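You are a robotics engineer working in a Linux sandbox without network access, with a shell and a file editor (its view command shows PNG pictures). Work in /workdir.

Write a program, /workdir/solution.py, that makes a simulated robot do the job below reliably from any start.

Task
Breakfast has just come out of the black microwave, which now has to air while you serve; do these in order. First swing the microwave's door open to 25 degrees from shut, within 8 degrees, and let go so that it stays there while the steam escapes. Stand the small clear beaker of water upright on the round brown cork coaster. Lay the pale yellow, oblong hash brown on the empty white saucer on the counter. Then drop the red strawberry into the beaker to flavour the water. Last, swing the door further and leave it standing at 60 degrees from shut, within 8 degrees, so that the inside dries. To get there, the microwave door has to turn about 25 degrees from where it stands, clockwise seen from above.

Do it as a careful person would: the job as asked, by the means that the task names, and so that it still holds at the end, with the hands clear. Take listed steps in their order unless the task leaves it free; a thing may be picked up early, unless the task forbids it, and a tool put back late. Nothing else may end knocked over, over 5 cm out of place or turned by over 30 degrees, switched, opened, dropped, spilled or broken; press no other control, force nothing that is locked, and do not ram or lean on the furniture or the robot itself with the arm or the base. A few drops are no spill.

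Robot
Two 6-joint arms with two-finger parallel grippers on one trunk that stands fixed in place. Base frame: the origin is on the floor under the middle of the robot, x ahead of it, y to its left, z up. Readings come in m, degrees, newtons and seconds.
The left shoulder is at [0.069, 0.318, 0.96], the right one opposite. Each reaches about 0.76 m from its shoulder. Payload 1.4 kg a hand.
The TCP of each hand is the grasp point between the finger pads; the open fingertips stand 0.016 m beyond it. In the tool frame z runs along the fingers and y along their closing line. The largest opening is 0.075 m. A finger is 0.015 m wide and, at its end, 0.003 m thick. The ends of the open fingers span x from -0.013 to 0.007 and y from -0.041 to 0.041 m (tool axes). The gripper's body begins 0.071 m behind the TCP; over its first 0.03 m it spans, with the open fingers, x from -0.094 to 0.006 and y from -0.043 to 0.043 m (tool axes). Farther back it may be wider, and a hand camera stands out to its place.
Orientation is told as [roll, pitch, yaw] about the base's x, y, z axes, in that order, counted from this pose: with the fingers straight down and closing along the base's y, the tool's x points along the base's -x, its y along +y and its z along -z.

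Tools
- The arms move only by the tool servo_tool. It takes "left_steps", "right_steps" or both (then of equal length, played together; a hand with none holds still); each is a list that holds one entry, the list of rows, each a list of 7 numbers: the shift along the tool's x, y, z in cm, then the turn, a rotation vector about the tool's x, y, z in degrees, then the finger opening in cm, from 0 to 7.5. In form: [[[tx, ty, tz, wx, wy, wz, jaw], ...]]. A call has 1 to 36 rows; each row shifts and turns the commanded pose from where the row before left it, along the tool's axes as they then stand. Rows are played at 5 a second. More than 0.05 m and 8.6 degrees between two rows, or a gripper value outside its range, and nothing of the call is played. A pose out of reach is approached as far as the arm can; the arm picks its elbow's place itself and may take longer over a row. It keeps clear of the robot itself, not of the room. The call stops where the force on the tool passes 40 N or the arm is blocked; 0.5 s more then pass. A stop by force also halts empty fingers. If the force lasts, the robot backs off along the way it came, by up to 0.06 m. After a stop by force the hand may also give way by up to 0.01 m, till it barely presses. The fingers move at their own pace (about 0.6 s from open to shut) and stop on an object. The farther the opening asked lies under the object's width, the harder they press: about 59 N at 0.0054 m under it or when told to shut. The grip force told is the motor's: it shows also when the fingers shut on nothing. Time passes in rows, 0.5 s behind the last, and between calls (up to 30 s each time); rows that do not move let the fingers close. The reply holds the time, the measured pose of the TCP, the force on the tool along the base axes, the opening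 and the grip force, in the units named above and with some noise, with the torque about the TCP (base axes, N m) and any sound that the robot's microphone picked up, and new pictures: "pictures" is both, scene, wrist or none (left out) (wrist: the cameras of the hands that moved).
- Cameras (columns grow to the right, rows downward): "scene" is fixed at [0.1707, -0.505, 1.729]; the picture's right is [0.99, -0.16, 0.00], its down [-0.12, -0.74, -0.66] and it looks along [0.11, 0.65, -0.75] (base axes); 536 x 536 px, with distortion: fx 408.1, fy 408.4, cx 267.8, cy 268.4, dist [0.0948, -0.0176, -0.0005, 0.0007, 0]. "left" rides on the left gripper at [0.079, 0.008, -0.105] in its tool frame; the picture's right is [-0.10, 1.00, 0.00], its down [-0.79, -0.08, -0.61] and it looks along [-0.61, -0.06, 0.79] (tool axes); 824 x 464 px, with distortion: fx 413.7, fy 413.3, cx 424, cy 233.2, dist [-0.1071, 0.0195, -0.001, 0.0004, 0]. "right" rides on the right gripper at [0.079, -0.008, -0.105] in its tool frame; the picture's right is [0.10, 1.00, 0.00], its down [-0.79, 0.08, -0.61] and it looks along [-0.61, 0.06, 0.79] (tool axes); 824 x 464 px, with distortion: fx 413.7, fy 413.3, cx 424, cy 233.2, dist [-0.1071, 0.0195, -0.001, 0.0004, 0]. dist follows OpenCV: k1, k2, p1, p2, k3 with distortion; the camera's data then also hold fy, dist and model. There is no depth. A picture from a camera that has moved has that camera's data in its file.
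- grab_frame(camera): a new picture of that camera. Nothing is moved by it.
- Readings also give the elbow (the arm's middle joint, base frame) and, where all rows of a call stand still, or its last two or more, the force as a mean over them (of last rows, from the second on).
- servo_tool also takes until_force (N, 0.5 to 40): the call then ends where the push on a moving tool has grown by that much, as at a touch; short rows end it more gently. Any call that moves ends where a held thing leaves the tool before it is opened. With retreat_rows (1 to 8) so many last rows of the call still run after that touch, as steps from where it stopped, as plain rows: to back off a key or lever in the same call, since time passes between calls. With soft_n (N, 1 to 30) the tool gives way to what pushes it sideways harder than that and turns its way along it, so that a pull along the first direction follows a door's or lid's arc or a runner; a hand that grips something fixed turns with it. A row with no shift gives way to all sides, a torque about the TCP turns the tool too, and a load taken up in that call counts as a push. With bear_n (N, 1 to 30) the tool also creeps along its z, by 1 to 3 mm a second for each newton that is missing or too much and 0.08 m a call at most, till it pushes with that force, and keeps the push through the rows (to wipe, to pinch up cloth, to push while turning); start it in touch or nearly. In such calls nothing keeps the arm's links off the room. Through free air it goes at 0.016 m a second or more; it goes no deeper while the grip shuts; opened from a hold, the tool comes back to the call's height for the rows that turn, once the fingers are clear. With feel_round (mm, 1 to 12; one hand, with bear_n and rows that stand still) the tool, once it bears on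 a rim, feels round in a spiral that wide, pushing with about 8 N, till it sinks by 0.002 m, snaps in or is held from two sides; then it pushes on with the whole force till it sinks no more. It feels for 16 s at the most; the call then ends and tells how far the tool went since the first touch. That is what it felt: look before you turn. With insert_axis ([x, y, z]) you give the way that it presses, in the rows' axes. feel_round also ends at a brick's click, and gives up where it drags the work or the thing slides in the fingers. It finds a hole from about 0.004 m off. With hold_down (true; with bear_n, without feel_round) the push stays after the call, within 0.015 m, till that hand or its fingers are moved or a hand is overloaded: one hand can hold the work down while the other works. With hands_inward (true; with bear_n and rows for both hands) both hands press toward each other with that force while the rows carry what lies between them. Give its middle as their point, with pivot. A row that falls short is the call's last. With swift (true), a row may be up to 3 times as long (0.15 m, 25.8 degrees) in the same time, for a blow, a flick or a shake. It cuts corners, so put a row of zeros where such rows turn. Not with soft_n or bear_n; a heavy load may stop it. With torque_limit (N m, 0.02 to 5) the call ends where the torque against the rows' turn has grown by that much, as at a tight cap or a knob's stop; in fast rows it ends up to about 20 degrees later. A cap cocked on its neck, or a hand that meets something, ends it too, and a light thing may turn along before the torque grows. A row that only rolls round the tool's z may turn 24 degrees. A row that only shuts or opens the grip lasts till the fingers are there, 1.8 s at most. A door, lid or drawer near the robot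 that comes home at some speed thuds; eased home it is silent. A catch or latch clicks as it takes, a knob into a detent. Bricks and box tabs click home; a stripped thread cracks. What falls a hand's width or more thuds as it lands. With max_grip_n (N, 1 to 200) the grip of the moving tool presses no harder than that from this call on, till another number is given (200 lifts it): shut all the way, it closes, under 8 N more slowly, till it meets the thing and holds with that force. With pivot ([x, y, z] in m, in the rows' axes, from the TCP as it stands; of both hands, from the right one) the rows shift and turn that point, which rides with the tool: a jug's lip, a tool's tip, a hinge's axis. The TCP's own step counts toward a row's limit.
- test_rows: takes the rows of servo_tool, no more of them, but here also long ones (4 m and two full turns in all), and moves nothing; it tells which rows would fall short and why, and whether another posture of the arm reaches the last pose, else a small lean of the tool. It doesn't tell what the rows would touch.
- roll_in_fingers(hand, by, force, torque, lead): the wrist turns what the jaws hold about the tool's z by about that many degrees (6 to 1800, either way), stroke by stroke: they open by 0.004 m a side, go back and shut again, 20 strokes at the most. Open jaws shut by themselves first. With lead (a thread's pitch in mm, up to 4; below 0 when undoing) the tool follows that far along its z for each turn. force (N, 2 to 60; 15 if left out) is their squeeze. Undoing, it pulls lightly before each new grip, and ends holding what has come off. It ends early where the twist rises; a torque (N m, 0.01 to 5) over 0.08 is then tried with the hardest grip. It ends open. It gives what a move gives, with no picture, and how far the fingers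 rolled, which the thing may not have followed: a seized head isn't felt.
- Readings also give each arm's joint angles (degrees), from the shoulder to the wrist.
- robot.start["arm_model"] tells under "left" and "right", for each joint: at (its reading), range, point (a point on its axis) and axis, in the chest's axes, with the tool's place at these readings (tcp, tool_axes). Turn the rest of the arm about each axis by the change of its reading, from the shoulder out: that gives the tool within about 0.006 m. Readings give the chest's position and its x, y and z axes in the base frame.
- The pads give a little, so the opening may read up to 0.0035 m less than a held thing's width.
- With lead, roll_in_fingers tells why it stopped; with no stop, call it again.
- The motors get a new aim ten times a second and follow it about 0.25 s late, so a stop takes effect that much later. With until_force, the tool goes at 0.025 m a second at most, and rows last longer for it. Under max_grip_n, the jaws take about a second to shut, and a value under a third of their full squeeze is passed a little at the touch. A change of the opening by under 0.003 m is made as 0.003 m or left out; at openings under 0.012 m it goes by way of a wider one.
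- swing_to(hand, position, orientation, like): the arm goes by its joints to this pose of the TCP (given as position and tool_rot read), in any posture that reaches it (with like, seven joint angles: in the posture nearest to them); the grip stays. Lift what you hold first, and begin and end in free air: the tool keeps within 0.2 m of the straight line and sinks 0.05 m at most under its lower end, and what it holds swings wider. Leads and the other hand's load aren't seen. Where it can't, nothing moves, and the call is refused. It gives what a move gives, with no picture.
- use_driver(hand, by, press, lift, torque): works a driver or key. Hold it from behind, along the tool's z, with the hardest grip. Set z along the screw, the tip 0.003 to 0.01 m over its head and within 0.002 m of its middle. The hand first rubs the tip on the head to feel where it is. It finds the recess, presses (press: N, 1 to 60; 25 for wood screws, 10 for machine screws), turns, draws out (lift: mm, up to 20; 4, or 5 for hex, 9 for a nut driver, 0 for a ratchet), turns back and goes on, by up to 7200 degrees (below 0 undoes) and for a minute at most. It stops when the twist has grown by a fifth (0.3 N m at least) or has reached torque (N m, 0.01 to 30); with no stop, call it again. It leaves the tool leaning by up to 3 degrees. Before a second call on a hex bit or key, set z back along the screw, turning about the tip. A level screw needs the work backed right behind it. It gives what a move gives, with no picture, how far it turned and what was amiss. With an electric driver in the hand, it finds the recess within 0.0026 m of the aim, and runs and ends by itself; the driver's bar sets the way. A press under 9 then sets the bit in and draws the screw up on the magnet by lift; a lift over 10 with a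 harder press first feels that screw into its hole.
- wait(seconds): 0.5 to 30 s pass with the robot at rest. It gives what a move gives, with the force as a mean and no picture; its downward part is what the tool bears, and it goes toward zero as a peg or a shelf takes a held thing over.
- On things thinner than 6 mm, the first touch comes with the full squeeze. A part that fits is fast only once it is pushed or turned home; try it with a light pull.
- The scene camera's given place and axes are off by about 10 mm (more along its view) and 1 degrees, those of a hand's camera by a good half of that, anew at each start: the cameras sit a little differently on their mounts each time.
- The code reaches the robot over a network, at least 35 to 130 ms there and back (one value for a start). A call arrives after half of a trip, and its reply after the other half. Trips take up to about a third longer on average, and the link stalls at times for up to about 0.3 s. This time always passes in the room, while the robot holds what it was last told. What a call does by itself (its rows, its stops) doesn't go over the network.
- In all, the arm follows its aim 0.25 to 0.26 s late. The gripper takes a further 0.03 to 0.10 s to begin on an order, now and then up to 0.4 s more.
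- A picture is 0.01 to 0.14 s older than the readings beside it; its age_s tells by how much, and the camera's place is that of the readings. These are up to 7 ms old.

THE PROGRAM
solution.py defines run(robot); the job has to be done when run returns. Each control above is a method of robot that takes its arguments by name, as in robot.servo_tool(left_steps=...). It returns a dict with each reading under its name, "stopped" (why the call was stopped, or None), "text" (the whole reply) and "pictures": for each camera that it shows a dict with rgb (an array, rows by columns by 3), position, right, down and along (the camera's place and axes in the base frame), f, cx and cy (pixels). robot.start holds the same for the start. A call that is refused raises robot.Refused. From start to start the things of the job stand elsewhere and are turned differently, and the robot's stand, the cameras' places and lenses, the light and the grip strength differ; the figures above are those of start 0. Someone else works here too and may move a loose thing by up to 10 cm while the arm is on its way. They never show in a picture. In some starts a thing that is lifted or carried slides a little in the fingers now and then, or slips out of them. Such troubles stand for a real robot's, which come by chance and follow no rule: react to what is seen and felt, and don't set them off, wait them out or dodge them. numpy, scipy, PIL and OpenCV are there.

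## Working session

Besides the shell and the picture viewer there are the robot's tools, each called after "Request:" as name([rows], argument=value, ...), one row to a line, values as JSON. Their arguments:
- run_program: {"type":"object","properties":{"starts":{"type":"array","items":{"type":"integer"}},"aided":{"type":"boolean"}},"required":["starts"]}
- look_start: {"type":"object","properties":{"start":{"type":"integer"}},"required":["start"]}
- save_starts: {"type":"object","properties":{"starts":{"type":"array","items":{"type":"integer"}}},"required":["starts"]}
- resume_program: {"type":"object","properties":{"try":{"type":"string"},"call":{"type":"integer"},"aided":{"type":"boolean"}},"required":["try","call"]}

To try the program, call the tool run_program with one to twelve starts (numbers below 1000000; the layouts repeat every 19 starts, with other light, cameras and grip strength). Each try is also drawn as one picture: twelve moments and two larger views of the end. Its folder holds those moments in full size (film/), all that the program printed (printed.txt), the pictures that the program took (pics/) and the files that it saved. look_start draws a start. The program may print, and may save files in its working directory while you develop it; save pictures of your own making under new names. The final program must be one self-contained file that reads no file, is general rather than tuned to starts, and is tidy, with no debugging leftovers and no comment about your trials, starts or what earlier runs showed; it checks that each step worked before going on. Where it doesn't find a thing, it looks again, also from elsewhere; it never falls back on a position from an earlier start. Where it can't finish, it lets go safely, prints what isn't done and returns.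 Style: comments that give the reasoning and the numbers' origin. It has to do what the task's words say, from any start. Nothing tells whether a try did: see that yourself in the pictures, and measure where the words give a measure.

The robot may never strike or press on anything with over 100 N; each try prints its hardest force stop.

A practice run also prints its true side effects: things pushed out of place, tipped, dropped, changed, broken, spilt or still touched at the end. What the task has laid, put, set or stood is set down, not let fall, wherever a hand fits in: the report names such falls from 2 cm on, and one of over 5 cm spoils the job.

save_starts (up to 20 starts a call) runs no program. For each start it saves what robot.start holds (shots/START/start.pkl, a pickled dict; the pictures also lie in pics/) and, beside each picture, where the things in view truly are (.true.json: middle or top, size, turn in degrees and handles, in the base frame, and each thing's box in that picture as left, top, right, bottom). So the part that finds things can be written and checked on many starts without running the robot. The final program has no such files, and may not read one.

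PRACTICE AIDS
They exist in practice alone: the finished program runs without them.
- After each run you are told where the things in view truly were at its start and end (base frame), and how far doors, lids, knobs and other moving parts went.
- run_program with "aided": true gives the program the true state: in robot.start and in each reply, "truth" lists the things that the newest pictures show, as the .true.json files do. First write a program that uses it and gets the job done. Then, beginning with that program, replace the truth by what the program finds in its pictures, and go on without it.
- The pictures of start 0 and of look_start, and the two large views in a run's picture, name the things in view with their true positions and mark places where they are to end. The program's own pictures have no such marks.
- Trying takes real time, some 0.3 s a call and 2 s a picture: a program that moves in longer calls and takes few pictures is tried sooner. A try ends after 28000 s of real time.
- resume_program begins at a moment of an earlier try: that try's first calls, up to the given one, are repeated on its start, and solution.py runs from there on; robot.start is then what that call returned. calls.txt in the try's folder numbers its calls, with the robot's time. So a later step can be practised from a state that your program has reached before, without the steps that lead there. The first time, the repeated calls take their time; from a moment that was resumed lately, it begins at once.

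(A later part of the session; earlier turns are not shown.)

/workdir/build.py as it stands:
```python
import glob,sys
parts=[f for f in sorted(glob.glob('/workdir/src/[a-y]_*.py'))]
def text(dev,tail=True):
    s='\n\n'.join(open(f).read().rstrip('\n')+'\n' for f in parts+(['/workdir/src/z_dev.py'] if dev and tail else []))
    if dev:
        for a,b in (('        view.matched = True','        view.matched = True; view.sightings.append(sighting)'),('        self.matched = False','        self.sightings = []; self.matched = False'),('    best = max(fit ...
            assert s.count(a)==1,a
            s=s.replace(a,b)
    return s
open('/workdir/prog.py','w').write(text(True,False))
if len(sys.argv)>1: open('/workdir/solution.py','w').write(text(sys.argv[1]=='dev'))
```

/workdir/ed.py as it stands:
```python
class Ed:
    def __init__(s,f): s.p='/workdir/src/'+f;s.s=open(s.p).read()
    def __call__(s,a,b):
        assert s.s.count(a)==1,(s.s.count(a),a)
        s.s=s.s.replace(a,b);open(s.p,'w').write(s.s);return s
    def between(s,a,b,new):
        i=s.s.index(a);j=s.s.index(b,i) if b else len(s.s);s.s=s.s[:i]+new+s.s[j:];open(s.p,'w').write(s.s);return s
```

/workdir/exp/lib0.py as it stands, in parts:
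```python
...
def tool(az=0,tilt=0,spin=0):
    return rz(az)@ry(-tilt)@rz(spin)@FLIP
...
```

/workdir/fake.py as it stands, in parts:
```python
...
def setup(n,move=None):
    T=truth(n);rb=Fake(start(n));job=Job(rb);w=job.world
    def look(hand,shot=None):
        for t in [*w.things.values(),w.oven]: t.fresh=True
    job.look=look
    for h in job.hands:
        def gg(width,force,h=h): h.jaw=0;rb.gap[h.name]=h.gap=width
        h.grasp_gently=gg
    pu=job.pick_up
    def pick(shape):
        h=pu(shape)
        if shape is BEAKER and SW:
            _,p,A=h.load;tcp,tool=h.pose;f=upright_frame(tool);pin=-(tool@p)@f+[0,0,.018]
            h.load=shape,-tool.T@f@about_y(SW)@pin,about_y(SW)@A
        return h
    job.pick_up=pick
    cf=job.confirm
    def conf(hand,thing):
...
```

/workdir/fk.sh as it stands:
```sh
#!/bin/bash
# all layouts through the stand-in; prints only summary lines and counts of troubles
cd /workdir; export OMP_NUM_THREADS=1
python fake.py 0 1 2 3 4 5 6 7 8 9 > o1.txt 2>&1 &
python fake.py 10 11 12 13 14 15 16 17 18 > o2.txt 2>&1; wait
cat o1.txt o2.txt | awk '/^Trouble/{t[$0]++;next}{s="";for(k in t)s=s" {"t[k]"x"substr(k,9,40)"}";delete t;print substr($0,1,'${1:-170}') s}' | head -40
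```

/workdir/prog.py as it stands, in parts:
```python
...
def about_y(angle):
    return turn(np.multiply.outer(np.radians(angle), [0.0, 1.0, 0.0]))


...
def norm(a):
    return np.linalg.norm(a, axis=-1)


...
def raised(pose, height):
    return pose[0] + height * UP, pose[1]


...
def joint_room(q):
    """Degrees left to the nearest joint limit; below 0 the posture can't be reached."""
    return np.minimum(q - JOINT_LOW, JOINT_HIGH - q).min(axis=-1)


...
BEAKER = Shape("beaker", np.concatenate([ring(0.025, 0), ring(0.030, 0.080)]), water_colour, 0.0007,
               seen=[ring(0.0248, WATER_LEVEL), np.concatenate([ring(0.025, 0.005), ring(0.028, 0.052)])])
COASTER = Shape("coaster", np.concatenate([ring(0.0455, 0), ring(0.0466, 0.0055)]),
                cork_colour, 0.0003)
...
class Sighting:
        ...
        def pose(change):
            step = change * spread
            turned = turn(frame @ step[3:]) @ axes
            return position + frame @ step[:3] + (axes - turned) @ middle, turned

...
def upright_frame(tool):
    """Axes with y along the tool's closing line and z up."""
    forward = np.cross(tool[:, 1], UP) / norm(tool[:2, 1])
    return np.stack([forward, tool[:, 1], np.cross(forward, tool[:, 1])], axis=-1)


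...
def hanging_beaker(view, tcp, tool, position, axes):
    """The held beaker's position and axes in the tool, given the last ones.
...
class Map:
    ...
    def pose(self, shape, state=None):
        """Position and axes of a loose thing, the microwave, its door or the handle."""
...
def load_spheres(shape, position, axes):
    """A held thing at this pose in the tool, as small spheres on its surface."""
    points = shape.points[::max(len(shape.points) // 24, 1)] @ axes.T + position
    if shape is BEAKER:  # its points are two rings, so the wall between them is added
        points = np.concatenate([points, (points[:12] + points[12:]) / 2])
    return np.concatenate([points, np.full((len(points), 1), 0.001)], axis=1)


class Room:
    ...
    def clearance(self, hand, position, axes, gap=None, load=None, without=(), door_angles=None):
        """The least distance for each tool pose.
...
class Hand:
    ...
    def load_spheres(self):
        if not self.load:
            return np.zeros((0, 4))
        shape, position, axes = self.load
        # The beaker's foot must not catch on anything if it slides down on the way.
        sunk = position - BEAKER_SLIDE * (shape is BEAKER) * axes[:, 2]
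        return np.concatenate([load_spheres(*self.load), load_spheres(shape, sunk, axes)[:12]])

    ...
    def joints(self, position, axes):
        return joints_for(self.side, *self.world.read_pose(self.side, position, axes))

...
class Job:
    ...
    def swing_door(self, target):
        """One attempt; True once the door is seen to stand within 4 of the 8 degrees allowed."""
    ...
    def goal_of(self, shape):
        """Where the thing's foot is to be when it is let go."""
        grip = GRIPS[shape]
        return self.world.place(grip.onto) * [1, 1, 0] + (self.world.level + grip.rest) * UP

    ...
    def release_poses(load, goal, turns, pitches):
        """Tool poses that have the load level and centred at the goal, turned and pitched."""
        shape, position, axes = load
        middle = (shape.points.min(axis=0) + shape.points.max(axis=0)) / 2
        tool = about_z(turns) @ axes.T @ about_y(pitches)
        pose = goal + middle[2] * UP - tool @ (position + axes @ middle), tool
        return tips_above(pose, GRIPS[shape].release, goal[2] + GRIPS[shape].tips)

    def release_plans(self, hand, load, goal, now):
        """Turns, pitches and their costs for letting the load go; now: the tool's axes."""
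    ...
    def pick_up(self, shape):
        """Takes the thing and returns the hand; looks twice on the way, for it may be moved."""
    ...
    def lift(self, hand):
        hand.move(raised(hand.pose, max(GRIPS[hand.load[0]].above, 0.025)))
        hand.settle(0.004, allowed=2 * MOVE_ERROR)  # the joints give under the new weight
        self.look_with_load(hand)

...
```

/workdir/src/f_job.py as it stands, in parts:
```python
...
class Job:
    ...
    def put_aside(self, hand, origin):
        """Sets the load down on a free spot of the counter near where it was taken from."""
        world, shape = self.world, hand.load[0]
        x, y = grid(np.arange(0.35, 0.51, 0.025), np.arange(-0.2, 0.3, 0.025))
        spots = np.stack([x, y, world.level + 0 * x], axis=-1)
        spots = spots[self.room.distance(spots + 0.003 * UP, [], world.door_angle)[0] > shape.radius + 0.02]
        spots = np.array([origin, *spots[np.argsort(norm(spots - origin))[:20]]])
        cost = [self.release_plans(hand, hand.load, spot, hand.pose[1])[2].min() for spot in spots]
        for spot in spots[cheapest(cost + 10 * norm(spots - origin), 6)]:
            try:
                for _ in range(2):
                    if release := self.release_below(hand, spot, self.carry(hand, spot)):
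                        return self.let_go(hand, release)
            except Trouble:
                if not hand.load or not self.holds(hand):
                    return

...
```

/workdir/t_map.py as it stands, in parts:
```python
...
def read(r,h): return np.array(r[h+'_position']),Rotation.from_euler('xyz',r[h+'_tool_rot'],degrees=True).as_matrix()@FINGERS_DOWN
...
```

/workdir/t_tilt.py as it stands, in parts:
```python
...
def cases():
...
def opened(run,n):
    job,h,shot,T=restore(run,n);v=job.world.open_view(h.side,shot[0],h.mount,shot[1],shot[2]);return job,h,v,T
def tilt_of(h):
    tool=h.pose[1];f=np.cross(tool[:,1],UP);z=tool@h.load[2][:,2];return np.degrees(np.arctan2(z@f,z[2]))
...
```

```bash
cd /workdir && cat > tmp_a.py <<'E'
import os;os.environ['SW']='-25'
from fake import *
np.set_printoptions(precision=3,suppress=True,linewidth=220)
for n in (1,5,10):
    job,rb=setup(n);w=job.world;job.swing_door(25)
    h=job.pick_up(BEAKER);job.lift(h);goal=job.goal_of(BEAKER)
    t,p,c=job.release_plans(h,h.load,goal,h.pose[1]);print(n,'costs',np.sort(c)[:6])
    poses=job.release_poses(h.load,goal,t,p)
    print(' jr',joint_room(h.joints(*poses)).round().astype(int).tolist())
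    print(' cl',(1000*job.room.clearance(h,*poses,gap=.075,load=load_spheres(*h.load),without=[BEAKER,COASTER])).round().astype(int).tolist())
    up=raised(poses,.035)
    print(' up',(1000*job.room.clearance(h,*up)).round().astype(int).tolist())
    print(' now',job.room.clearance(h,h.pose[0][None],h.pose[1][None]),'tilt',np.degrees(np.arccos(-poses[1][0,2,2])))
E
timeout 500 python tmp_a.py 2>&1 | grep -v Trouble | cut -c1-200 | head -30
```

```text
1 costs [inf inf inf inf inf inf]
 jr [-62, -52, -41, -31, -20, -16, -15, -14, -13, -12, -12, -12, -12, -12, -12, -12, -12, -12, -12, -12, -12, -12, -12, -12, -12, -12, -12, -12, -13]
 cl [19, 19, 19, 19, 19, 19, 19, 19, 19, 19, 19, 19, 19, 19, 19, 19, 19, 19, 19, 19, 19, 19, 19, 19, 19, 19, 19, 19, 19]
 up [19, 19, 19, 19, 19, 19, 19, 19, 19, 19, 19, 19, 19, 19, 19, 19, 19, 19, 19, 19, 19, 19, 19, 19, 19, 19, 19, 19, 19]
 now [0.014] tilt 4.9999999999998455
5 costs [inf inf inf inf inf inf]
 jr [-61, -57, -46, -36, -25, -17, -16, -15, -14, -13, -12, -12, -12, -12, -12, -12, -12, -12, -12, -12, -12, -12, -12, -12, -12, -12, -12, -13, -14]
 cl [19, 19, 19, 19, 19, 19, 19, 19, 19, 19, 19, 19, 19, 19, 19, 19, 19, 19, 19, 19, 19, 19, 19, 19, 19, 19, 19, 19, 19]
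 up [19, 19, 19, 19, 19, 19, 17, 17, 19, 19, 19, 19, 19, 19, 19, 19, 19, 19, 19, 19, 19, 19, 19, 19, 19, 19, 19, 19, 19]
 now [0.014] tilt 5.000000000000138
10 costs [inf inf inf inf inf inf]
 jr [-22, -15, -14, -13, -12, -12, -12, -12, -12, -12, -12, -12, -12, -12, -12, -12, -12, -12, -12, -12, -12, -12, -12, -12, -12, -13, -14, -15, -23]
 cl [19, 19, 17, 14, 16, 19, 19, 19, 19, 19, 19, 19, 19, 19, 19, 19, 19, 19, 19, 19, 18, 18, 19, 19, 19, 19, 19, 19, 19]
 up [10, -2, -13, -19, -16, -6, 6, 19, 19, 19, 19, 19, 19, 19, 19, 19, 19, 19, 18, 15, 14, 14, 15, 17, 19, 19, 19, 19, 19]
 now [0.014] tilt 4.999999999999919
```

```bash
cd /workdir && grep -n "^WORKTOP" -B1 src/*.py; python - <<'E'
from ed import Ed
e=Ed('f_job.py')
e('''        spots = np.array([origin, *spots[np.argsort(norm(spots - origin))[:20]]])
''','''        spots = np.array([origin, *spots])
''')
s=open('fake.py').read()
s=s.replace("if shape is BEAKER and SW:","if shape is BEAKER and SW and not done:\n            done.append(1)").replace("    pu=job.pick_up\n","    pu=job.pick_up;done=[]\n")
open('fake.py','w').write(s)
E
python build.py; (SW=-25 timeout 570 ./fk.sh 135 > o3.txt 2>&1; grep -v -e Warn -e "p,R=" o3.txt | cut -c1-12,58-190)
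```

```text
src/b_vision.py-116-# The part of the counter that the hands can work on (x from, x to, y from, y to).
src/b_vision.py:117:WORKTOP = (0.24, 0.64, -0.33, 0.52)
0 +++++ 12s 9][r h12 t30 j42 c14>r h11 t5 j22 c70]r h96 t30 j33 c30]l h-87 t0 j30 c20]r h3 {1x there is no free way for the right arm}
1 +++++ 10s 9][r h12 t30 j44 c14>r h11 t5 j20 c70]r h84 t30 j32 c57]l h66 t15 j34 c32]r h8 {1x there is no free way for the right arm}
2 +++++ 11s 9][r h12 t30 j47 c14>r h11 t5 j20 c70]r h96 t30 j32 c57]l h50 t15 j38 c30]r h1 {1x there is no free way for the right arm}
3 +++++ 47s 19][r h48 t30 j51 c14>r h45 t5 j21 c70]r h62 t30 j24 c49][l h99 t10 j12 c21>l  {1x there is no free way for the right arm} {1x this h
4 +++++ 9s 9[r h48 t30 j47 c13>r h45 t5 j20 c70]r h62 t30 j24 c22]l h110 tnan j14 c28]r h5 {1x there is no free way for the right arm}
5 +++++ 10s ][r h12 t30 j51 c14>r h11 t5 j23 c70]r h84 t30 j42 c55]l h128 t5 j13 c17]l h-2 {1x there is no free way for the right arm}
6 +++++ 14s 9][r h0 t30 j43 c14>r h0 t5 j20 c70]r h96 t30 j29 c51]l h121 t20 j4 c16]r h89  {1x there is no free way for the right arm}
7 +++++ 13s 9][r h60 t30 j38 c14>r h58 t5 j21 c70]r h60 t30 j23 c55]l h25 t25 j48 c23]l h- {1x there is no free way for the right arm}
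8 +++++ 9s 8][r h12 t30 j37 c10>r h11 t5 j22 c37]r h96 t30 j34 c56]l h50 t15 j39 c31]l h14 {1x there is no free way for the right arm}
9 +++++ 9s 9][r h36 t30 j50 c14>r h33 t5 j22 c70]r h96 t30 j35 c57]l h-86 t10 j30 c32]r h1 {1x there is no free way for the right arm}
10 +++++ 14s19][r h60 t30 j46 c14>r h58 t5 j23 c70]r h46 t30 j25 c29]l h-4 t46 j27 c27]l h {1x there is no free way for the right arm}
11 +++++ 12s9][r h36 t30 j51 c14>r h33 t5 j22 c70]r h84 t30 j29 c57]l h11 t30 j34 c22]r h2 {1x there is no free way for the right arm}
12 +++++ 13s9][r h36 t30 j48 c8>r h33 t5 j26 c48]r h96 t30 j37 c56]l h100 t10 j11 c24]l h- {1x there is no free way for the right arm}
13 +++++ 10s19][r h0 t30 j40 c14>r h10 t5 j22 c52]r h96 t30 j41 c57]l h40 t15 j40 c24]l h- {1x there is no free way for the right arm}
14 +++++ 9s 9][r h12 t30 j52 c14>r h11 t5 j25 c70]r h72 t30 j45 c57]l h60 t15 j38 c26]r h9 {1x there is no free way for the right arm}
15 +++++ 18sc19][r h60 t30 j41 c14>r h48 t5 j23 c70]r h36 t40 j43 c30][l h79 t5 j20 c25>l  {1x there is no free way for the right arm} {1x this h
16 +++++ 12s9][r h12 t30 j46 c14>r h11 t5 j22 c40]r h108 t30 j34 c36]l h32 t30 j40 c17]l h {1x there is no free way for the right arm}
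17 +++++ 9s ][r h12 t30 j47 c14>r h11 t5 j22 c70]r h60 t30 j39 c54]l h60 t10 j35 c28]l h-1 {1x there is no free way for the right arm}
18 +++++ 14s18][r h36 t30 j49 c14>r h33 t5 j22 c62]r h72 t30 j27 c56][l h90 t15 j14 c21>l  {1x there is no free way for the right arm} {1x this h
```

```bash
cd /workdir && cat > t_tilt4.py <<'E'
from t_tilt import *
import time
res={}
C=cases();t0=time.time()
for run,n,kind in C:
    job,h,v,T=opened(run,n);tcp,tool=h.pose;f=upright_frame(tool)
    true=tilt_of(h);_,p,A=h.load;pin0=-(tool@p)@tool@A
    if kind=='exp' or (kind=='real'):
        # prior: upright at the grasp's height
        sw=np.degrees(np.arctan2((f.T@tool@A[:,2])[0],(f.T@tool@A[:,2])[2]))
        A=about_y(-sw)@A;p=-tool.T@f@np.array([0,0,.056])
    p2,A2=hanging_beaker(v,tcp,tool,p,A);h.load=(BEAKER,p2,A2);est=tilt_of(h)
    pin=-(tool@p2)@f@about_y(est)
    res.setdefault(kind,[]).append((est-(true if kind=='exp' else 0),pin[2]*1000,pin[0]*1000,v.held.support))
    if kind=='real' or abs(res[kind][-1][0])>6: print(kind,run,n,'true %.0f est %.0f'%(true,est),(pin*1000).round(),'m %.2f'%v.held.support)
for k,r in res.items():
    r=np.array(r);print(k,len(r),'mean',r.mean(0).round(2),'sd',r.std(0).round(2),'max',abs(r).max(0).round(2),'minmerit',r[:,3].min().round(2))
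print((time.time()-t0)/len(C))
E
timeout 560 python t_tilt4.py 2>&1 | tail -30
```

```text
real 025_start5711 14 true 0 est -25 [10.  0. 70.] m 0.55
real 025_start5711 15 true 0 est -28 [-3. -0. 82.] m 0.59
plain 019_start12 15 true -0 est -7 [ 0. -1. 75.] m 0.63
exp 23 mean [-0.42 74.28  0.17  0.58] sd [1.48 4.37 1.59 0.06] max [ 4.76 79.06  3.45  0.7 ] minmerit 0.49
real 2 mean [-26.69  76.12   3.45   0.57] sd [1.62 6.06 6.6  0.02] max [28.31 82.18 10.06  0.59] minmerit 0.55
plain 62 mean [-0.08 57.41 -0.68  0.67] sd [1.39 4.33 1.38 0.04] max [ 6.87 75.18  3.34  0.81] minmerit 0.6
0.2824394538484771
```

```bash
cd /workdir && python build.py dev && cat chk2.py | head -30
```

```text
import sys,glob,re
for d in sorted(sum((glob.glob('runs/'+a+'*') for a in sys.argv[1:]),[])):
    try: L=open(d+'/log.txt').read().split('\n')
    except Exception: continue
    cur=None;mx={};door=[];tr=[];st=[];Fm=0;slide={}
    for l in L:
        if l.startswith('>> pick_up'): cur=l[11:].strip()
        if l.startswith('>> pull_door'): cur='door'
        if l.startswith('!!'): tr.append(l[3:60])
        m=re.search(r'F \[(.*?)\] gap (\S+) (\S+)',l)
        if m:
            mx[cur]=max(mx.get(cur,0),float(m.group(3)))
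            if cur!='door': Fm=max(Fm,sum(float(x)**2 for x in m.group(1).split(','))**.5)
        m=re.search(r'door (\S+)',l)
        if l.startswith('LOOK') and cur not in (None,'door'): door.append(float(m.group(1)))
        if l.startswith('SETTLE'): st.append(float(l.split()[1]))
    print(d[5:],'door %.1f-%.1f'%(min(door),max(door)) if door else '',{k:v for k,v in mx.items() if k},'F %.0f'%Fm,'settle %.1f'%max(st or [0]),[l[5:] for l in L if l.startswith('PLAN')and (l.split()[-1]=='NONE' or float(re.search(r' (\d+\.\d) ',l).group(1))>4)],tr,L[-2])
```

Request:
run_program(starts=[7603,7615,7618,7611,7606,7612,7601,7614])

```text
start 7603: the program ran to its end; ended at 350 s after 186 calls; force stops 0; side effects: none; picture: runs/027_start7603/film.png
truly, at the start (base frame, m): microwave door middle [0.493, 0.626, 1.006], turned to 0.0 degrees (shut 0.0, open 100.0); water beaker middle [0.368, -0.081, 0.89], turned -82.0 degrees; cork coaster middle [0.397, 0.144, 0.853], turned 168.0 degrees; hash brown middle [0.495, 0.19, 0.858], turned -81.0 degrees; side saucer middle [0.405, 0.329, 0.863], turned -3.0 degrees; strawberry middle [0.347, 0.066, 0.865], turned -168.0 degrees; microwave start button middle [0.477, 0.355, 0.901], slid to -0.0 (shut 0.0, open 0.002); microwave stop button middle [0.477, 0.399, 0.901], slid to -0.0 (shut 0.0, open 0.002); microwave time dial middle [0.468, 0.377, 1.012], turned to 0.0 degrees (shut 0.0, open 330.0); funnel middle [0.633, -0.287, 0.97], turned -90.0 degrees; saucer middle [0.65, 0.206, 0.863], turned -80.0 degrees; stone coaster middle [0.588, 0.053, 0.888], turned -90.0 degrees; stone coaster middle [0.588, 0.053, 0.877], turned -90.0 degrees; stone coaster middle [0.589, 0.051, 0.899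], turned -90.0 degrees; stone coaster middle [0.588, 0.051, 0.91], turned -90.0 degrees; stone coaster middle [0.589, 0.05, 0.866], turned -90.0 degrees
truly, at the end (base frame, m): microwave door middle [0.319, 0.711, 1.006], turned to 60.3 degrees (shut 0.0, open 100.0); water beaker middle [0.399, 0.147, 0.896], turned -83.0 degrees; cork coaster middle [0.397, 0.144, 0.853], turned 168.0 degrees; hash brown middle [0.4, 0.327, 0.871], turned -162.0 degrees; side saucer middle [0.405, 0.329, 0.863], turned -3.0 degrees; strawberry middle [0.397, 0.143, 0.913], turned -77.0 degrees; kettle lid middle [-0.225, 0.4, 1.06], turned -90.0 degrees; stove kettle middle [-0.237, 0.39, 1.034], turned -140.0 degrees; funnel middle [0.633, -0.287, 0.97], turned -90.0 degrees; toothpick canister middle [0.385, 0.865, 0.925], turned -90.0 degrees; frying pan middle [-0.312, 0.67, 0.963], turned -15.0 degrees
truly, parts that move: microwave door turns from 0 (shut) to 100 (open) degrees: 0 at the start, 0 to 60.3 on the way, 60.3 at the end; microwave start button slides from 0 (shut) to 2 (open) mm: -0 at the start, -0 to -0 on the way, -0 at the end; microwave stop button slides from 0 (shut) to 2 (open) mm: -0 at the start, -0 to -0 on the way, -0 at the end; microwave time dial turns from 0 (shut) to 330 (open) degrees: 0 at the start, 0 to 0 on the way, 0 at the end; microwave turntable turns from 0 (shut) to 90 (open) degrees: 0 at the start, 0 to 0 on the way, 0 at the end
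Trouble: this hold leaves too little room, so the hash brown is taken anew

start 7615: the program ran to its end; ended at 339 s after 187 calls; force stops 0; side effects: none; picture: runs/027_start7615/film.png
truly, at the start (base frame, m): microwave door middle [0.493, 0.626, 1.006], turned to 0.0 degrees (shut 0.0, open 100.0); water beaker middle [0.431, -0.173, 0.89], turned -89.0 degrees; cork coaster middle [0.368, 0.168, 0.853], turned -167.0 degrees; hash brown middle [0.466, 0.195, 0.858], turned -101.0 degrees; side saucer middle [0.396, 0.345, 0.863], turned -142.0 degrees; strawberry middle [0.375, -0.045, 0.865], turned 174.0 degrees; microwave start button middle [0.477, 0.355, 0.901], slid to -0.0 (shut 0.0, open 0.002); microwave stop button middle [0.477, 0.399, 0.901], slid to -0.0 (shut 0.0, open 0.002); microwave time dial middle [0.468, 0.377, 1.012], turned to 0.0 degrees (shut 0.0, open 330.0); funnel middle [0.599, -0.273, 0.97], turned -90.0 degrees; saucer middle [0.616, 0.22, 0.863], turned -80.0 degrees; stone coaster middle [0.555, 0.067, 0.888], turned -90.0 degrees; stone coaster middle [0.555, 0.067, 0.877], turned -90.0 degrees; stone coaster middle [0.556, 0.065, 0.899], turned -90.0 degrees; stone coaster middle [0.555, 0.065, 0.91], turned -90.0 degrees; stone coaster middle [0.556, 0.064, 0.866], turned -90.0 degrees
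truly, at the end (base frame, m): microwave door middle [0.319, 0.711, 1.006], turned to 60.5 degrees (shut 0.0, open 100.0); water beaker middle [0.377, 0.173, 0.896], turned -37.0 degrees; cork coaster middle [0.368, 0.168, 0.853], turned -167.0 degrees; hash brown middle [0.393, 0.343, 0.872], turned -163.0 degrees; side saucer middle [0.396, 0.345, 0.863], turned -142.0 degrees; strawberry middle [0.382, 0.179, 0.913], turned 162.0 degrees; toothpick canister middle [0.385, 0.865, 0.925], turned -90.0 degrees; funnel middle [0.599, -0.273, 0.97], turned -90.0 degrees; kettle lid middle [-0.225, 0.4, 1.06], turned -90.0 degrees; stove kettle middle [-0.237, 0.39, 1.034], turned -140.0 degrees
truly, parts that move: microwave door turns from 0 (shut) to 100 (open) degrees: 0 at the start, 0 to 60.5 on the way, 60.5 at the end; microwave start button slides from 0 (shut) to 2 (open) mm: -0 at the start, -0 to -0 on the way, -0 at the end; microwave stop button slides from 0 (shut) to 2 (open) mm: -0 at the start, -0 to -0 on the way, -0 at the end; microwave time dial turns from 0 (shut) to 330 (open) degrees: 0 at the start, 0 to 0 on the way, 0 at the end; microwave turntable turns from 0 (shut) to 90 (open) degrees: 0 at the start, 0 to 0 on the way, 0 at the end
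Trouble: this hold leaves too little room, so the hash brown is taken anew

start 7618: the program ran to its end; ended at 847 s after 445 calls; force stops 0; side effects: none; picture: runs/027_start7618/film.png
truly, at the start (base frame, m): microwave door middle [0.493, 0.676, 1.006], turned to 0.0 degrees (shut 0.0, open 100.0); water beaker middle [0.432, -0.07, 0.89], turned -71.0 degrees; cork coaster middle [0.376, 0.151, 0.853], turned -97.0 degrees; hash brown middle [0.483, 0.23, 0.858], turned -90.0 degrees; side saucer middle [0.41, 0.374, 0.863], turned 60.0 degrees; strawberry middle [0.36, 0.018, 0.865], turned -11.0 degrees; funnel middle [0.6, -0.223, 0.97], turned -90.0 degrees; serving board middle [0.678, -0.134, 0.97], turned -90.0 degrees; serving board middle [0.678, -0.102, 0.963], turned -90.0 degrees; board rack middle [0.678, -0.054, 0.915], turned -90.0 degrees; microwave stop button middle [0.477, 0.449, 0.901], slid to -0.0 (shut 0.0, open 0.002); serving board middle [0.678, -0.07, 0.985], turned -90.0 degrees; serving board middle [0.678, -0.038, 0.968], turned -90.0 degrees; toothpick canister middle [0.385, 0.915, 0.925], turned -90.0 degrees; microwave start button middle [0.477, 0.404, 0.901], slid to -0.0 (shut 0.0, open 0.002); microwave time dial middle [0.468, 0.427, 1.012], turned to 0.0 degrees (shut 0.0, open 330.0)
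truly, at the end (base frame, m): microwave door middle [0.411, 0.688, 1.006], turned to 24.9 degrees (shut 0.0, open 100.0); water beaker middle [0.374, 0.152, 0.896], turned -71.0 degrees; cork coaster middle [0.376, 0.151, 0.853], turned -97.0 degrees; hash brown middle [0.412, 0.375, 0.872], turned -152.0 degrees; side saucer middle [0.41, 0.374, 0.863], turned 60.0 degrees; strawberry middle [0.374, 0.145, 0.904], turned 5.0 degrees; microwave time dial middle [0.468, 0.427, 1.012], turned to 0.0 degrees (shut 0.0, open 330.0); microwave start button middle [0.477, 0.404, 0.901], slid to -0.0 (shut 0.0, open 0.002); stone coaster middle [0.556, 0.115, 0.91], turned -90.0 degrees; stone coaster middle [0.557, 0.115, 0.899], turned -90.0 degrees; microwave stop button middle [0.477, 0.449, 0.901], slid to -0.0 (shut 0.0, open 0.002); stone coaster middle [0.556, 0.117, 0.888], turned -90.0 degrees; stone coaster middle [0.556, 0.117, 0.877], turned -90.0 degrees; stone coaster middle [0.557, 0.114, 0.866], turned -90.0 degrees; stone coaster middle [0.559, 0.114, 0.855], turned -90.0 degrees; serving board middle [0.678, 0.026, 0.987], turned -90.0 degrees
truly, parts that move: microwave door turns from 0 (shut) to 100 (open) degrees: 0 at the start, 0 to 24.9 on the way, 24.9 at the end; microwave stop button slides from 0 (shut) to 2 (open) mm: -0 at the start, -0 to -0 on the way, -0 at the end; microwave start button slides from 0 (shut) to 2 (open) mm: -0 at the start, -0 to -0 on the way, -0 at the end; microwave time dial turns from 0 (shut) to 330 (open) degrees: 0 at the start, 0 to 0 on the way, 0 at the end; microwave turntable turns from 0 (shut) to 90 (open) degrees: 0 at the start, 0 to 0 on the way, 0 at the end
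Trouble: the beaker is nowhere to be seen
Trouble: the beaker is nowhere to be seen
Trouble: the beaker is nowhere to be seen
Trouble: the strawberry is nowhere to be seen
Trouble: the beaker is nowhere to be seen
Trouble: the beaker is nowhere to be seen
Trouble: the strawberry is nowhere to be seen
Not done: the strawberry in the beaker, the door at 60 degrees

start 7611: the program ran to its end; ended at 266 s after 157 calls; force stops 0; side effects: none; picture: runs/027_start7611/film.png
truly, at the start (base frame, m): microwave door middle [0.443, 0.676, 1.006], turned to 0.0 degrees (shut 0.0, open 100.0); water beaker middle [0.38, -0.07, 0.89], turned 35.0 degrees; cork coaster middle [0.398, 0.116, 0.853], turned -27.0 degrees; hash brown middle [0.48, 0.245, 0.858], turned -49.0 degrees; side saucer middle [0.352, 0.41, 0.863], turned -56.0 degrees; strawberry middle [0.546, 0.009, 0.865], turned -151.0 degrees; funnel middle [0.62, -0.223, 0.97], turned -90.0 degrees; microwave stop button middle [0.427, 0.449, 0.901], slid to -0.0 (shut 0.0, open 0.002); microwave start button middle [0.427, 0.404, 0.901], slid to -0.0 (shut 0.0, open 0.002); microwave time dial middle [0.418, 0.427, 1.012], turned to 0.0 degrees (shut 0.0, open 330.0); serving board middle [0.698, -0.134, 0.97], turned -90.0 degrees; toothpick canister middle [0.335, 0.915, 0.925], turned -90.0 degrees; serving board middle [0.698, -0.102, 0.963], turned -90.0 degrees; board rack middle [0.698, -0.054, 0.915], turned -90.0 degrees; serving board middle [0.698, -0.07, 0.985], turned -90.0 degrees; serving board middle [0.698, -0.038, 0.968], turned -90.0 degrees
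truly, at the end (base frame, m): microwave door middle [0.271, 0.759, 1.006], turned to 59.5 degrees (shut 0.0, open 100.0); water beaker middle [0.399, 0.118, 0.896], turned 35.0 degrees; cork coaster middle [0.398, 0.116, 0.853], turned -27.0 degrees; hash brown middle [0.353, 0.411, 0.873], turned 11.0 degrees; side saucer middle [0.352, 0.41, 0.863], turned -56.0 degrees; strawberry middle [0.4, 0.124, 0.913], turned -160.0 degrees; kettle lid middle [-0.275, 0.45, 1.06], turned -90.0 degrees; stove kettle middle [-0.287, 0.44, 1.034], turned -140.0 degrees; funnel middle [0.62, -0.223, 0.97], turned -90.0 degrees; toothpick canister middle [0.335, 0.915, 0.925], turned -90.0 degrees
truly, parts that move: microwave door turns from 0 (shut) to 100 (open) degrees: 0 at the start, 0 to 59.5 on the way, 59.5 at the end; microwave stop button slides from 0 (shut) to 2 (open) mm: -0 at the start, -0 to -0 on the way, -0 at the end; microwave start button slides from 0 (shut) to 2 (open) mm: -0 at the start, -0 to -0 on the way, -0 at the end; microwave time dial turns from 0 (shut) to 330 (open) degrees: 0 at the start, 0 to 0 on the way, 0 at the end; microwave turntable turns from 0 (shut) to 90 (open) degrees: 0 at the start, 0 to 0 on the way, 0 at the end

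start 7606: the program ran to its end; ended at 286 s after 159 calls; force stops 0; side effects: none; picture: runs/027_start7606/film.png
truly, at the start (base frame, m): microwave door middle [0.493, 0.626, 1.006], turned to 0.0 degrees (shut 0.0, open 100.0); water beaker middle [0.465, -0.097, 0.89], turned -16.0 degrees; cork coaster middle [0.419, 0.064, 0.853], turned -53.0 degrees; hash brown middle [0.534, 0.091, 0.858], turned 81.0 degrees; side saucer middle [0.399, 0.257, 0.863], turned -129.0 degrees; strawberry middle [0.546, -0.034, 0.865], turned 123.0 degrees; microwave start button middle [0.477, 0.355, 0.901], slid to -0.0 (shut 0.0, open 0.002); microwave stop button middle [0.477, 0.399, 0.901], slid to -0.0 (shut 0.0, open 0.002); microwave time dial middle [0.468, 0.377, 1.012], turned to 0.0 degrees (shut 0.0, open 330.0); funnel middle [0.668, -0.273, 0.97], turned -90.0 degrees; saucer middle [0.685, 0.22, 0.863], turned -80.0 degrees; stone coaster middle [0.624, 0.067, 0.888], turned -90.0 degrees; stone coaster middle [0.624, 0.067, 0.877], turned -90.0 degrees; stone coaster middle [0.624, 0.065, 0.91], turned -90.0 degrees; stone coaster middle [0.625, 0.065, 0.899], turned -90.0 degrees; stone coaster middle [0.625, 0.064, 0.866], turned -90.0 degrees
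truly, at the end (base frame, m): microwave door middle [0.321, 0.708, 1.006], turned to 59.5 degrees (shut 0.0, open 100.0); water beaker middle [0.419, 0.064, 0.896], turned -16.0 degrees; cork coaster middle [0.419, 0.064, 0.853], turned -53.0 degrees; hash brown middle [0.402, 0.257, 0.873], turned -19.0 degrees; side saucer middle [0.399, 0.257, 0.863], turned -129.0 degrees; strawberry middle [0.413, 0.059, 0.904], turned 41.0 degrees; toothpick canister middle [0.385, 0.865, 0.925], turned -90.0 degrees; kettle lid middle [-0.225, 0.4, 1.06], turned -90.0 degrees; stove kettle middle [-0.237, 0.39, 1.034], turned -140.0 degrees
truly, parts that move: microwave door turns from 0 (shut) to 100 (open) degrees: 0 at the start, 0 to 59.5 on the way, 59.5 at the end; microwave start button slides from 0 (shut) to 2 (open) mm: -0 at the start, -0 to -0 on the way, -0 at the end; microwave stop button slides from 0 (shut) to 2 (open) mm: -0 at the start, -0 to -0 on the way, -0 at the end; microwave time dial turns from 0 (shut) to 330 (open) degrees: 0 at the start, 0 to 0 on the way, 0 at the end; microwave turntable turns from 0 (shut) to 90 (open) degrees: 0 at the start, 0 to 0 on the way, 0 at the end

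start 7612: the program ran to its end; ended at 256 s after 150 calls; force stops 0; side effects: none; picture: runs/027_start7612/film.png
truly, at the start (base frame, m): microwave door middle [0.443, 0.626, 1.006], turned to 0.0 degrees (shut 0.0, open 100.0); water beaker middle [0.327, -0.121, 0.89], turned 142.0 degrees; cork coaster middle [0.368, 0.078, 0.853], turned -51.0 degrees; hash brown middle [0.482, 0.18, 0.858], turned -90.0 degrees; side saucer middle [0.332, 0.267, 0.863], turned -15.0 degrees; strawberry middle [0.362, -0.042, 0.865], turned 176.0 degrees; toothpick canister middle [0.335, 0.865, 0.925], turned -90.0 degrees; funnel middle [0.599, -0.273, 0.97], turned -90.0 degrees; microwave stop button middle [0.427, 0.399, 0.901], slid to -0.0 (shut 0.0, open 0.002); microwave start button middle [0.427, 0.355, 0.901], slid to -0.0 (shut 0.0, open 0.002); microwave time dial middle [0.418, 0.377, 1.012], turned to 0.0 degrees (shut 0.0, open 330.0); serving board middle [0.677, -0.184, 0.97], turned -90.0 degrees; serving board middle [0.677, -0.152, 0.963], turned -90.0 degrees; microwave turntable middle [0.601, 0.618, 0.898], turned to 0.0 degrees (shut 0.0, open 90.0); board rack middle [0.677, -0.104, 0.915], turned -90.0 degrees; jute shopping bag middle [0.364, -0.68, 0.805], turned -90.0 degrees
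truly, at the end (base frame, m): microwave door middle [0.269, 0.711, 1.006], turned to 60.5 degrees (shut 0.0, open 100.0); water beaker middle [0.369, 0.079, 0.896], turned 142.0 degrees; cork coaster middle [0.368, 0.078, 0.853], turned -51.0 degrees; hash brown middle [0.333, 0.266, 0.873], turned -90.0 degrees; side saucer middle [0.332, 0.267, 0.863], turned -15.0 degrees; strawberry middle [0.372, 0.085, 0.913], turned 166.0 degrees; kettle lid middle [-0.275, 0.4, 1.06], turned -90.0 degrees; stove kettle middle [-0.287, 0.39, 1.034], turned -140.0 degrees; funnel middle [0.599, -0.273, 0.97], turned -90.0 degrees; toothpick canister middle [0.335, 0.865, 0.925], turned -90.0 degrees; frying pan middle [-0.362, 0.67, 0.963], turned -15.0 degrees
truly, parts that move: microwave door turns from 0 (shut) to 100 (open) degrees: 0 at the start, 0 to 60.5 on the way, 60.5 at the end; microwave stop button slides from 0 (shut) to 2 (open) mm: -0 at the start, -0 to -0 on the way, -0 at the end; microwave start button slides from 0 (shut) to 2 (open) mm: -0 at the start, -0 to -0 on the way, -0 at the end; microwave time dial turns from 0 (shut) to 330 (open) degrees: 0 at the start, 0 to 0 on the way, 0 at the end; microwave turntable turns from 0 (shut) to 90 (open) degrees: 0 at the start, 0 to 0 on the way, 0 at the end

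start 7601: the program ran to its end; ended at 273 s after 166 calls; force stops 0; side effects: none; picture: runs/027_start7601/film.png
truly, at the start (base frame, m): microwave door middle [0.493, 0.626, 1.006], turned to 0.0 degrees (shut 0.0, open 100.0); water beaker middle [0.427, -0.03, 0.89], turned -67.0 degrees; cork coaster middle [0.405, 0.101, 0.853], turned -177.0 degrees; hash brown middle [0.49, 0.234, 0.858], turned -94.0 degrees; side saucer middle [0.371, 0.241, 0.867], turned -103.0 degrees; strawberry middle [0.542, -0.022, 0.865], turned -55.0 degrees; microwave start button middle [0.477, 0.355, 0.901], slid to -0.0 (shut 0.0, open 0.002); microwave stop button middle [0.477, 0.399, 0.901], slid to -0.0 (shut 0.0, open 0.002); microwave time dial middle [0.468, 0.377, 1.012], turned to 0.0 degrees (shut 0.0, open 330.0); stone coaster middle [0.565, 0.067, 0.888], turned -90.0 degrees; stone coaster middle [0.565, 0.067, 0.877], turned -90.0 degrees; stone coaster middle [0.566, 0.065, 0.899], turned -90.0 degrees; stone coaster middle [0.565, 0.065, 0.91], turned -90.0 degrees; saucer middle [0.627, 0.22, 0.863], turned -80.0 degrees; stone coaster middle [0.566, 0.064, 0.866], turned -90.0 degrees; stone coaster middle [0.568, 0.064, 0.855], turned -90.0 degrees
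truly, at the end (base frame, m): microwave door middle [0.319, 0.711, 1.006], turned to 60.5 degrees (shut 0.0, open 100.0); water beaker middle [0.406, 0.105, 0.896], turned -57.0 degrees; cork coaster middle [0.405, 0.101, 0.853], turned -177.0 degrees; hash brown middle [0.372, 0.237, 0.871], turned -113.0 degrees; side saucer middle [0.373, 0.241, 0.863], turned -107.0 degrees; strawberry middle [0.405, 0.105, 0.913], turned -51.0 degrees; kettle lid middle [-0.225, 0.4, 1.06], turned -90.0 degrees; stove kettle middle [-0.237, 0.39, 1.034], turned -140.0 degrees; funnel middle [0.609, -0.273, 0.97], turned -90.0 degrees; toothpick canister middle [0.385, 0.865, 0.925], turned -90.0 degrees; frying pan middle [-0.312, 0.67, 0.963], turned -15.0 degrees
truly, parts that move: microwave door turns from 0 (shut) to 100 (open) degrees: 0 at the start, 0 to 60.5 on the way, 60.5 at the end; microwave start button slides from 0 (shut) to 2 (open) mm: -0 at the start, -0 to -0 on the way, -0 at the end; microwave stop button slides from 0 (shut) to 2 (open) mm: -0 at the start, -0 to -0 on the way, -0 at the end; microwave time dial turns from 0 (shut) to 330 (open) degrees: 0 at the start, 0 to 0 on the way, 0 at the end; microwave turntable turns from 0 (shut) to 90 (open) degrees: 0 at the start, 0 to 0 on the way, 0 at the end

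start 7614: the program ran to its end; ended at 271 s after 154 calls; force stops 0; side effects: none; picture: runs/027_start7614/film.png
truly, at the start (base frame, m): microwave door middle [0.493, 0.626, 1.006], turned to 0.0 degrees (shut 0.0, open 100.0); water beaker middle [0.38, -0.186, 0.89], turned 94.0 degrees; cork coaster middle [0.367, 0.107, 0.853], turned -169.0 degrees; hash brown middle [0.481, 0.18, 0.858], turned -90.0 degrees; side saucer middle [0.374, 0.292, 0.863], turned -2.0 degrees; strawberry middle [0.447, 0.011, 0.865], turned 123.0 degrees; microwave start button middle [0.477, 0.355, 0.901], slid to -0.0 (shut 0.0, open 0.002); microwave stop button middle [0.477, 0.399, 0.901], slid to -0.0 (shut 0.0, open 0.002); microwave time dial middle [0.468, 0.377, 1.012], turned to 0.0 degrees (shut 0.0, open 330.0); funnel middle [0.599, -0.273, 0.97], turned -90.0 degrees; saucer middle [0.616, 0.22, 0.863], turned -80.0 degrees; stone coaster middle [0.554, 0.067, 0.888], turned -90.0 degrees; stone coaster middle [0.554, 0.067, 0.877], turned -90.0 degrees; stone coaster middle [0.555, 0.065, 0.899], turned -90.0 degrees; stone coaster middle [0.555, 0.064, 0.866], turned -90.0 degrees; stone coaster middle [0.557, 0.064, 0.855], turned -90.0 degrees
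truly, at the end (base frame, m): microwave door middle [0.318, 0.712, 1.006], turned to 60.9 degrees (shut 0.0, open 100.0); water beaker middle [0.367, 0.108, 0.896], turned 93.0 degrees; cork coaster middle [0.367, 0.107, 0.853], turned -170.0 degrees; hash brown middle [0.372, 0.292, 0.872], turned -129.0 degrees; side saucer middle [0.374, 0.292, 0.863], turned -2.0 degrees; strawberry middle [0.363, 0.107, 0.913], turned 111.0 degrees; toothpick canister middle [0.385, 0.865, 0.925], turned -90.0 degrees; funnel middle [0.599, -0.273, 0.97], turned -90.0 degrees; kettle lid middle [-0.225, 0.4, 1.06], turned -90.0 degrees; stove kettle middle [-0.237, 0.39, 1.034], turned -140.0 degrees
truly, parts that move: microwave door turns from 0 (shut) to 100 (open) degrees: 0 at the start, 0 to 60.9 on the way, 60.9 at the end; microwave start button slides from 0 (shut) to 2 (open) mm: -0 at the start, -0 to -0 on the way, -0 at the end; microwave stop button slides from 0 (shut) to 2 (open) mm: -0 at the start, -0 to -0 on the way, -0 at the end; microwave time dial turns from 0 (shut) to 330 (open) degrees: 0 at the start, 0 to 0 on the way, 0 at the end; microwave turntable turns from 0 (shut) to 90 (open) degrees: 0 at the start, 0 to 0 on the way, 0 at the end
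```

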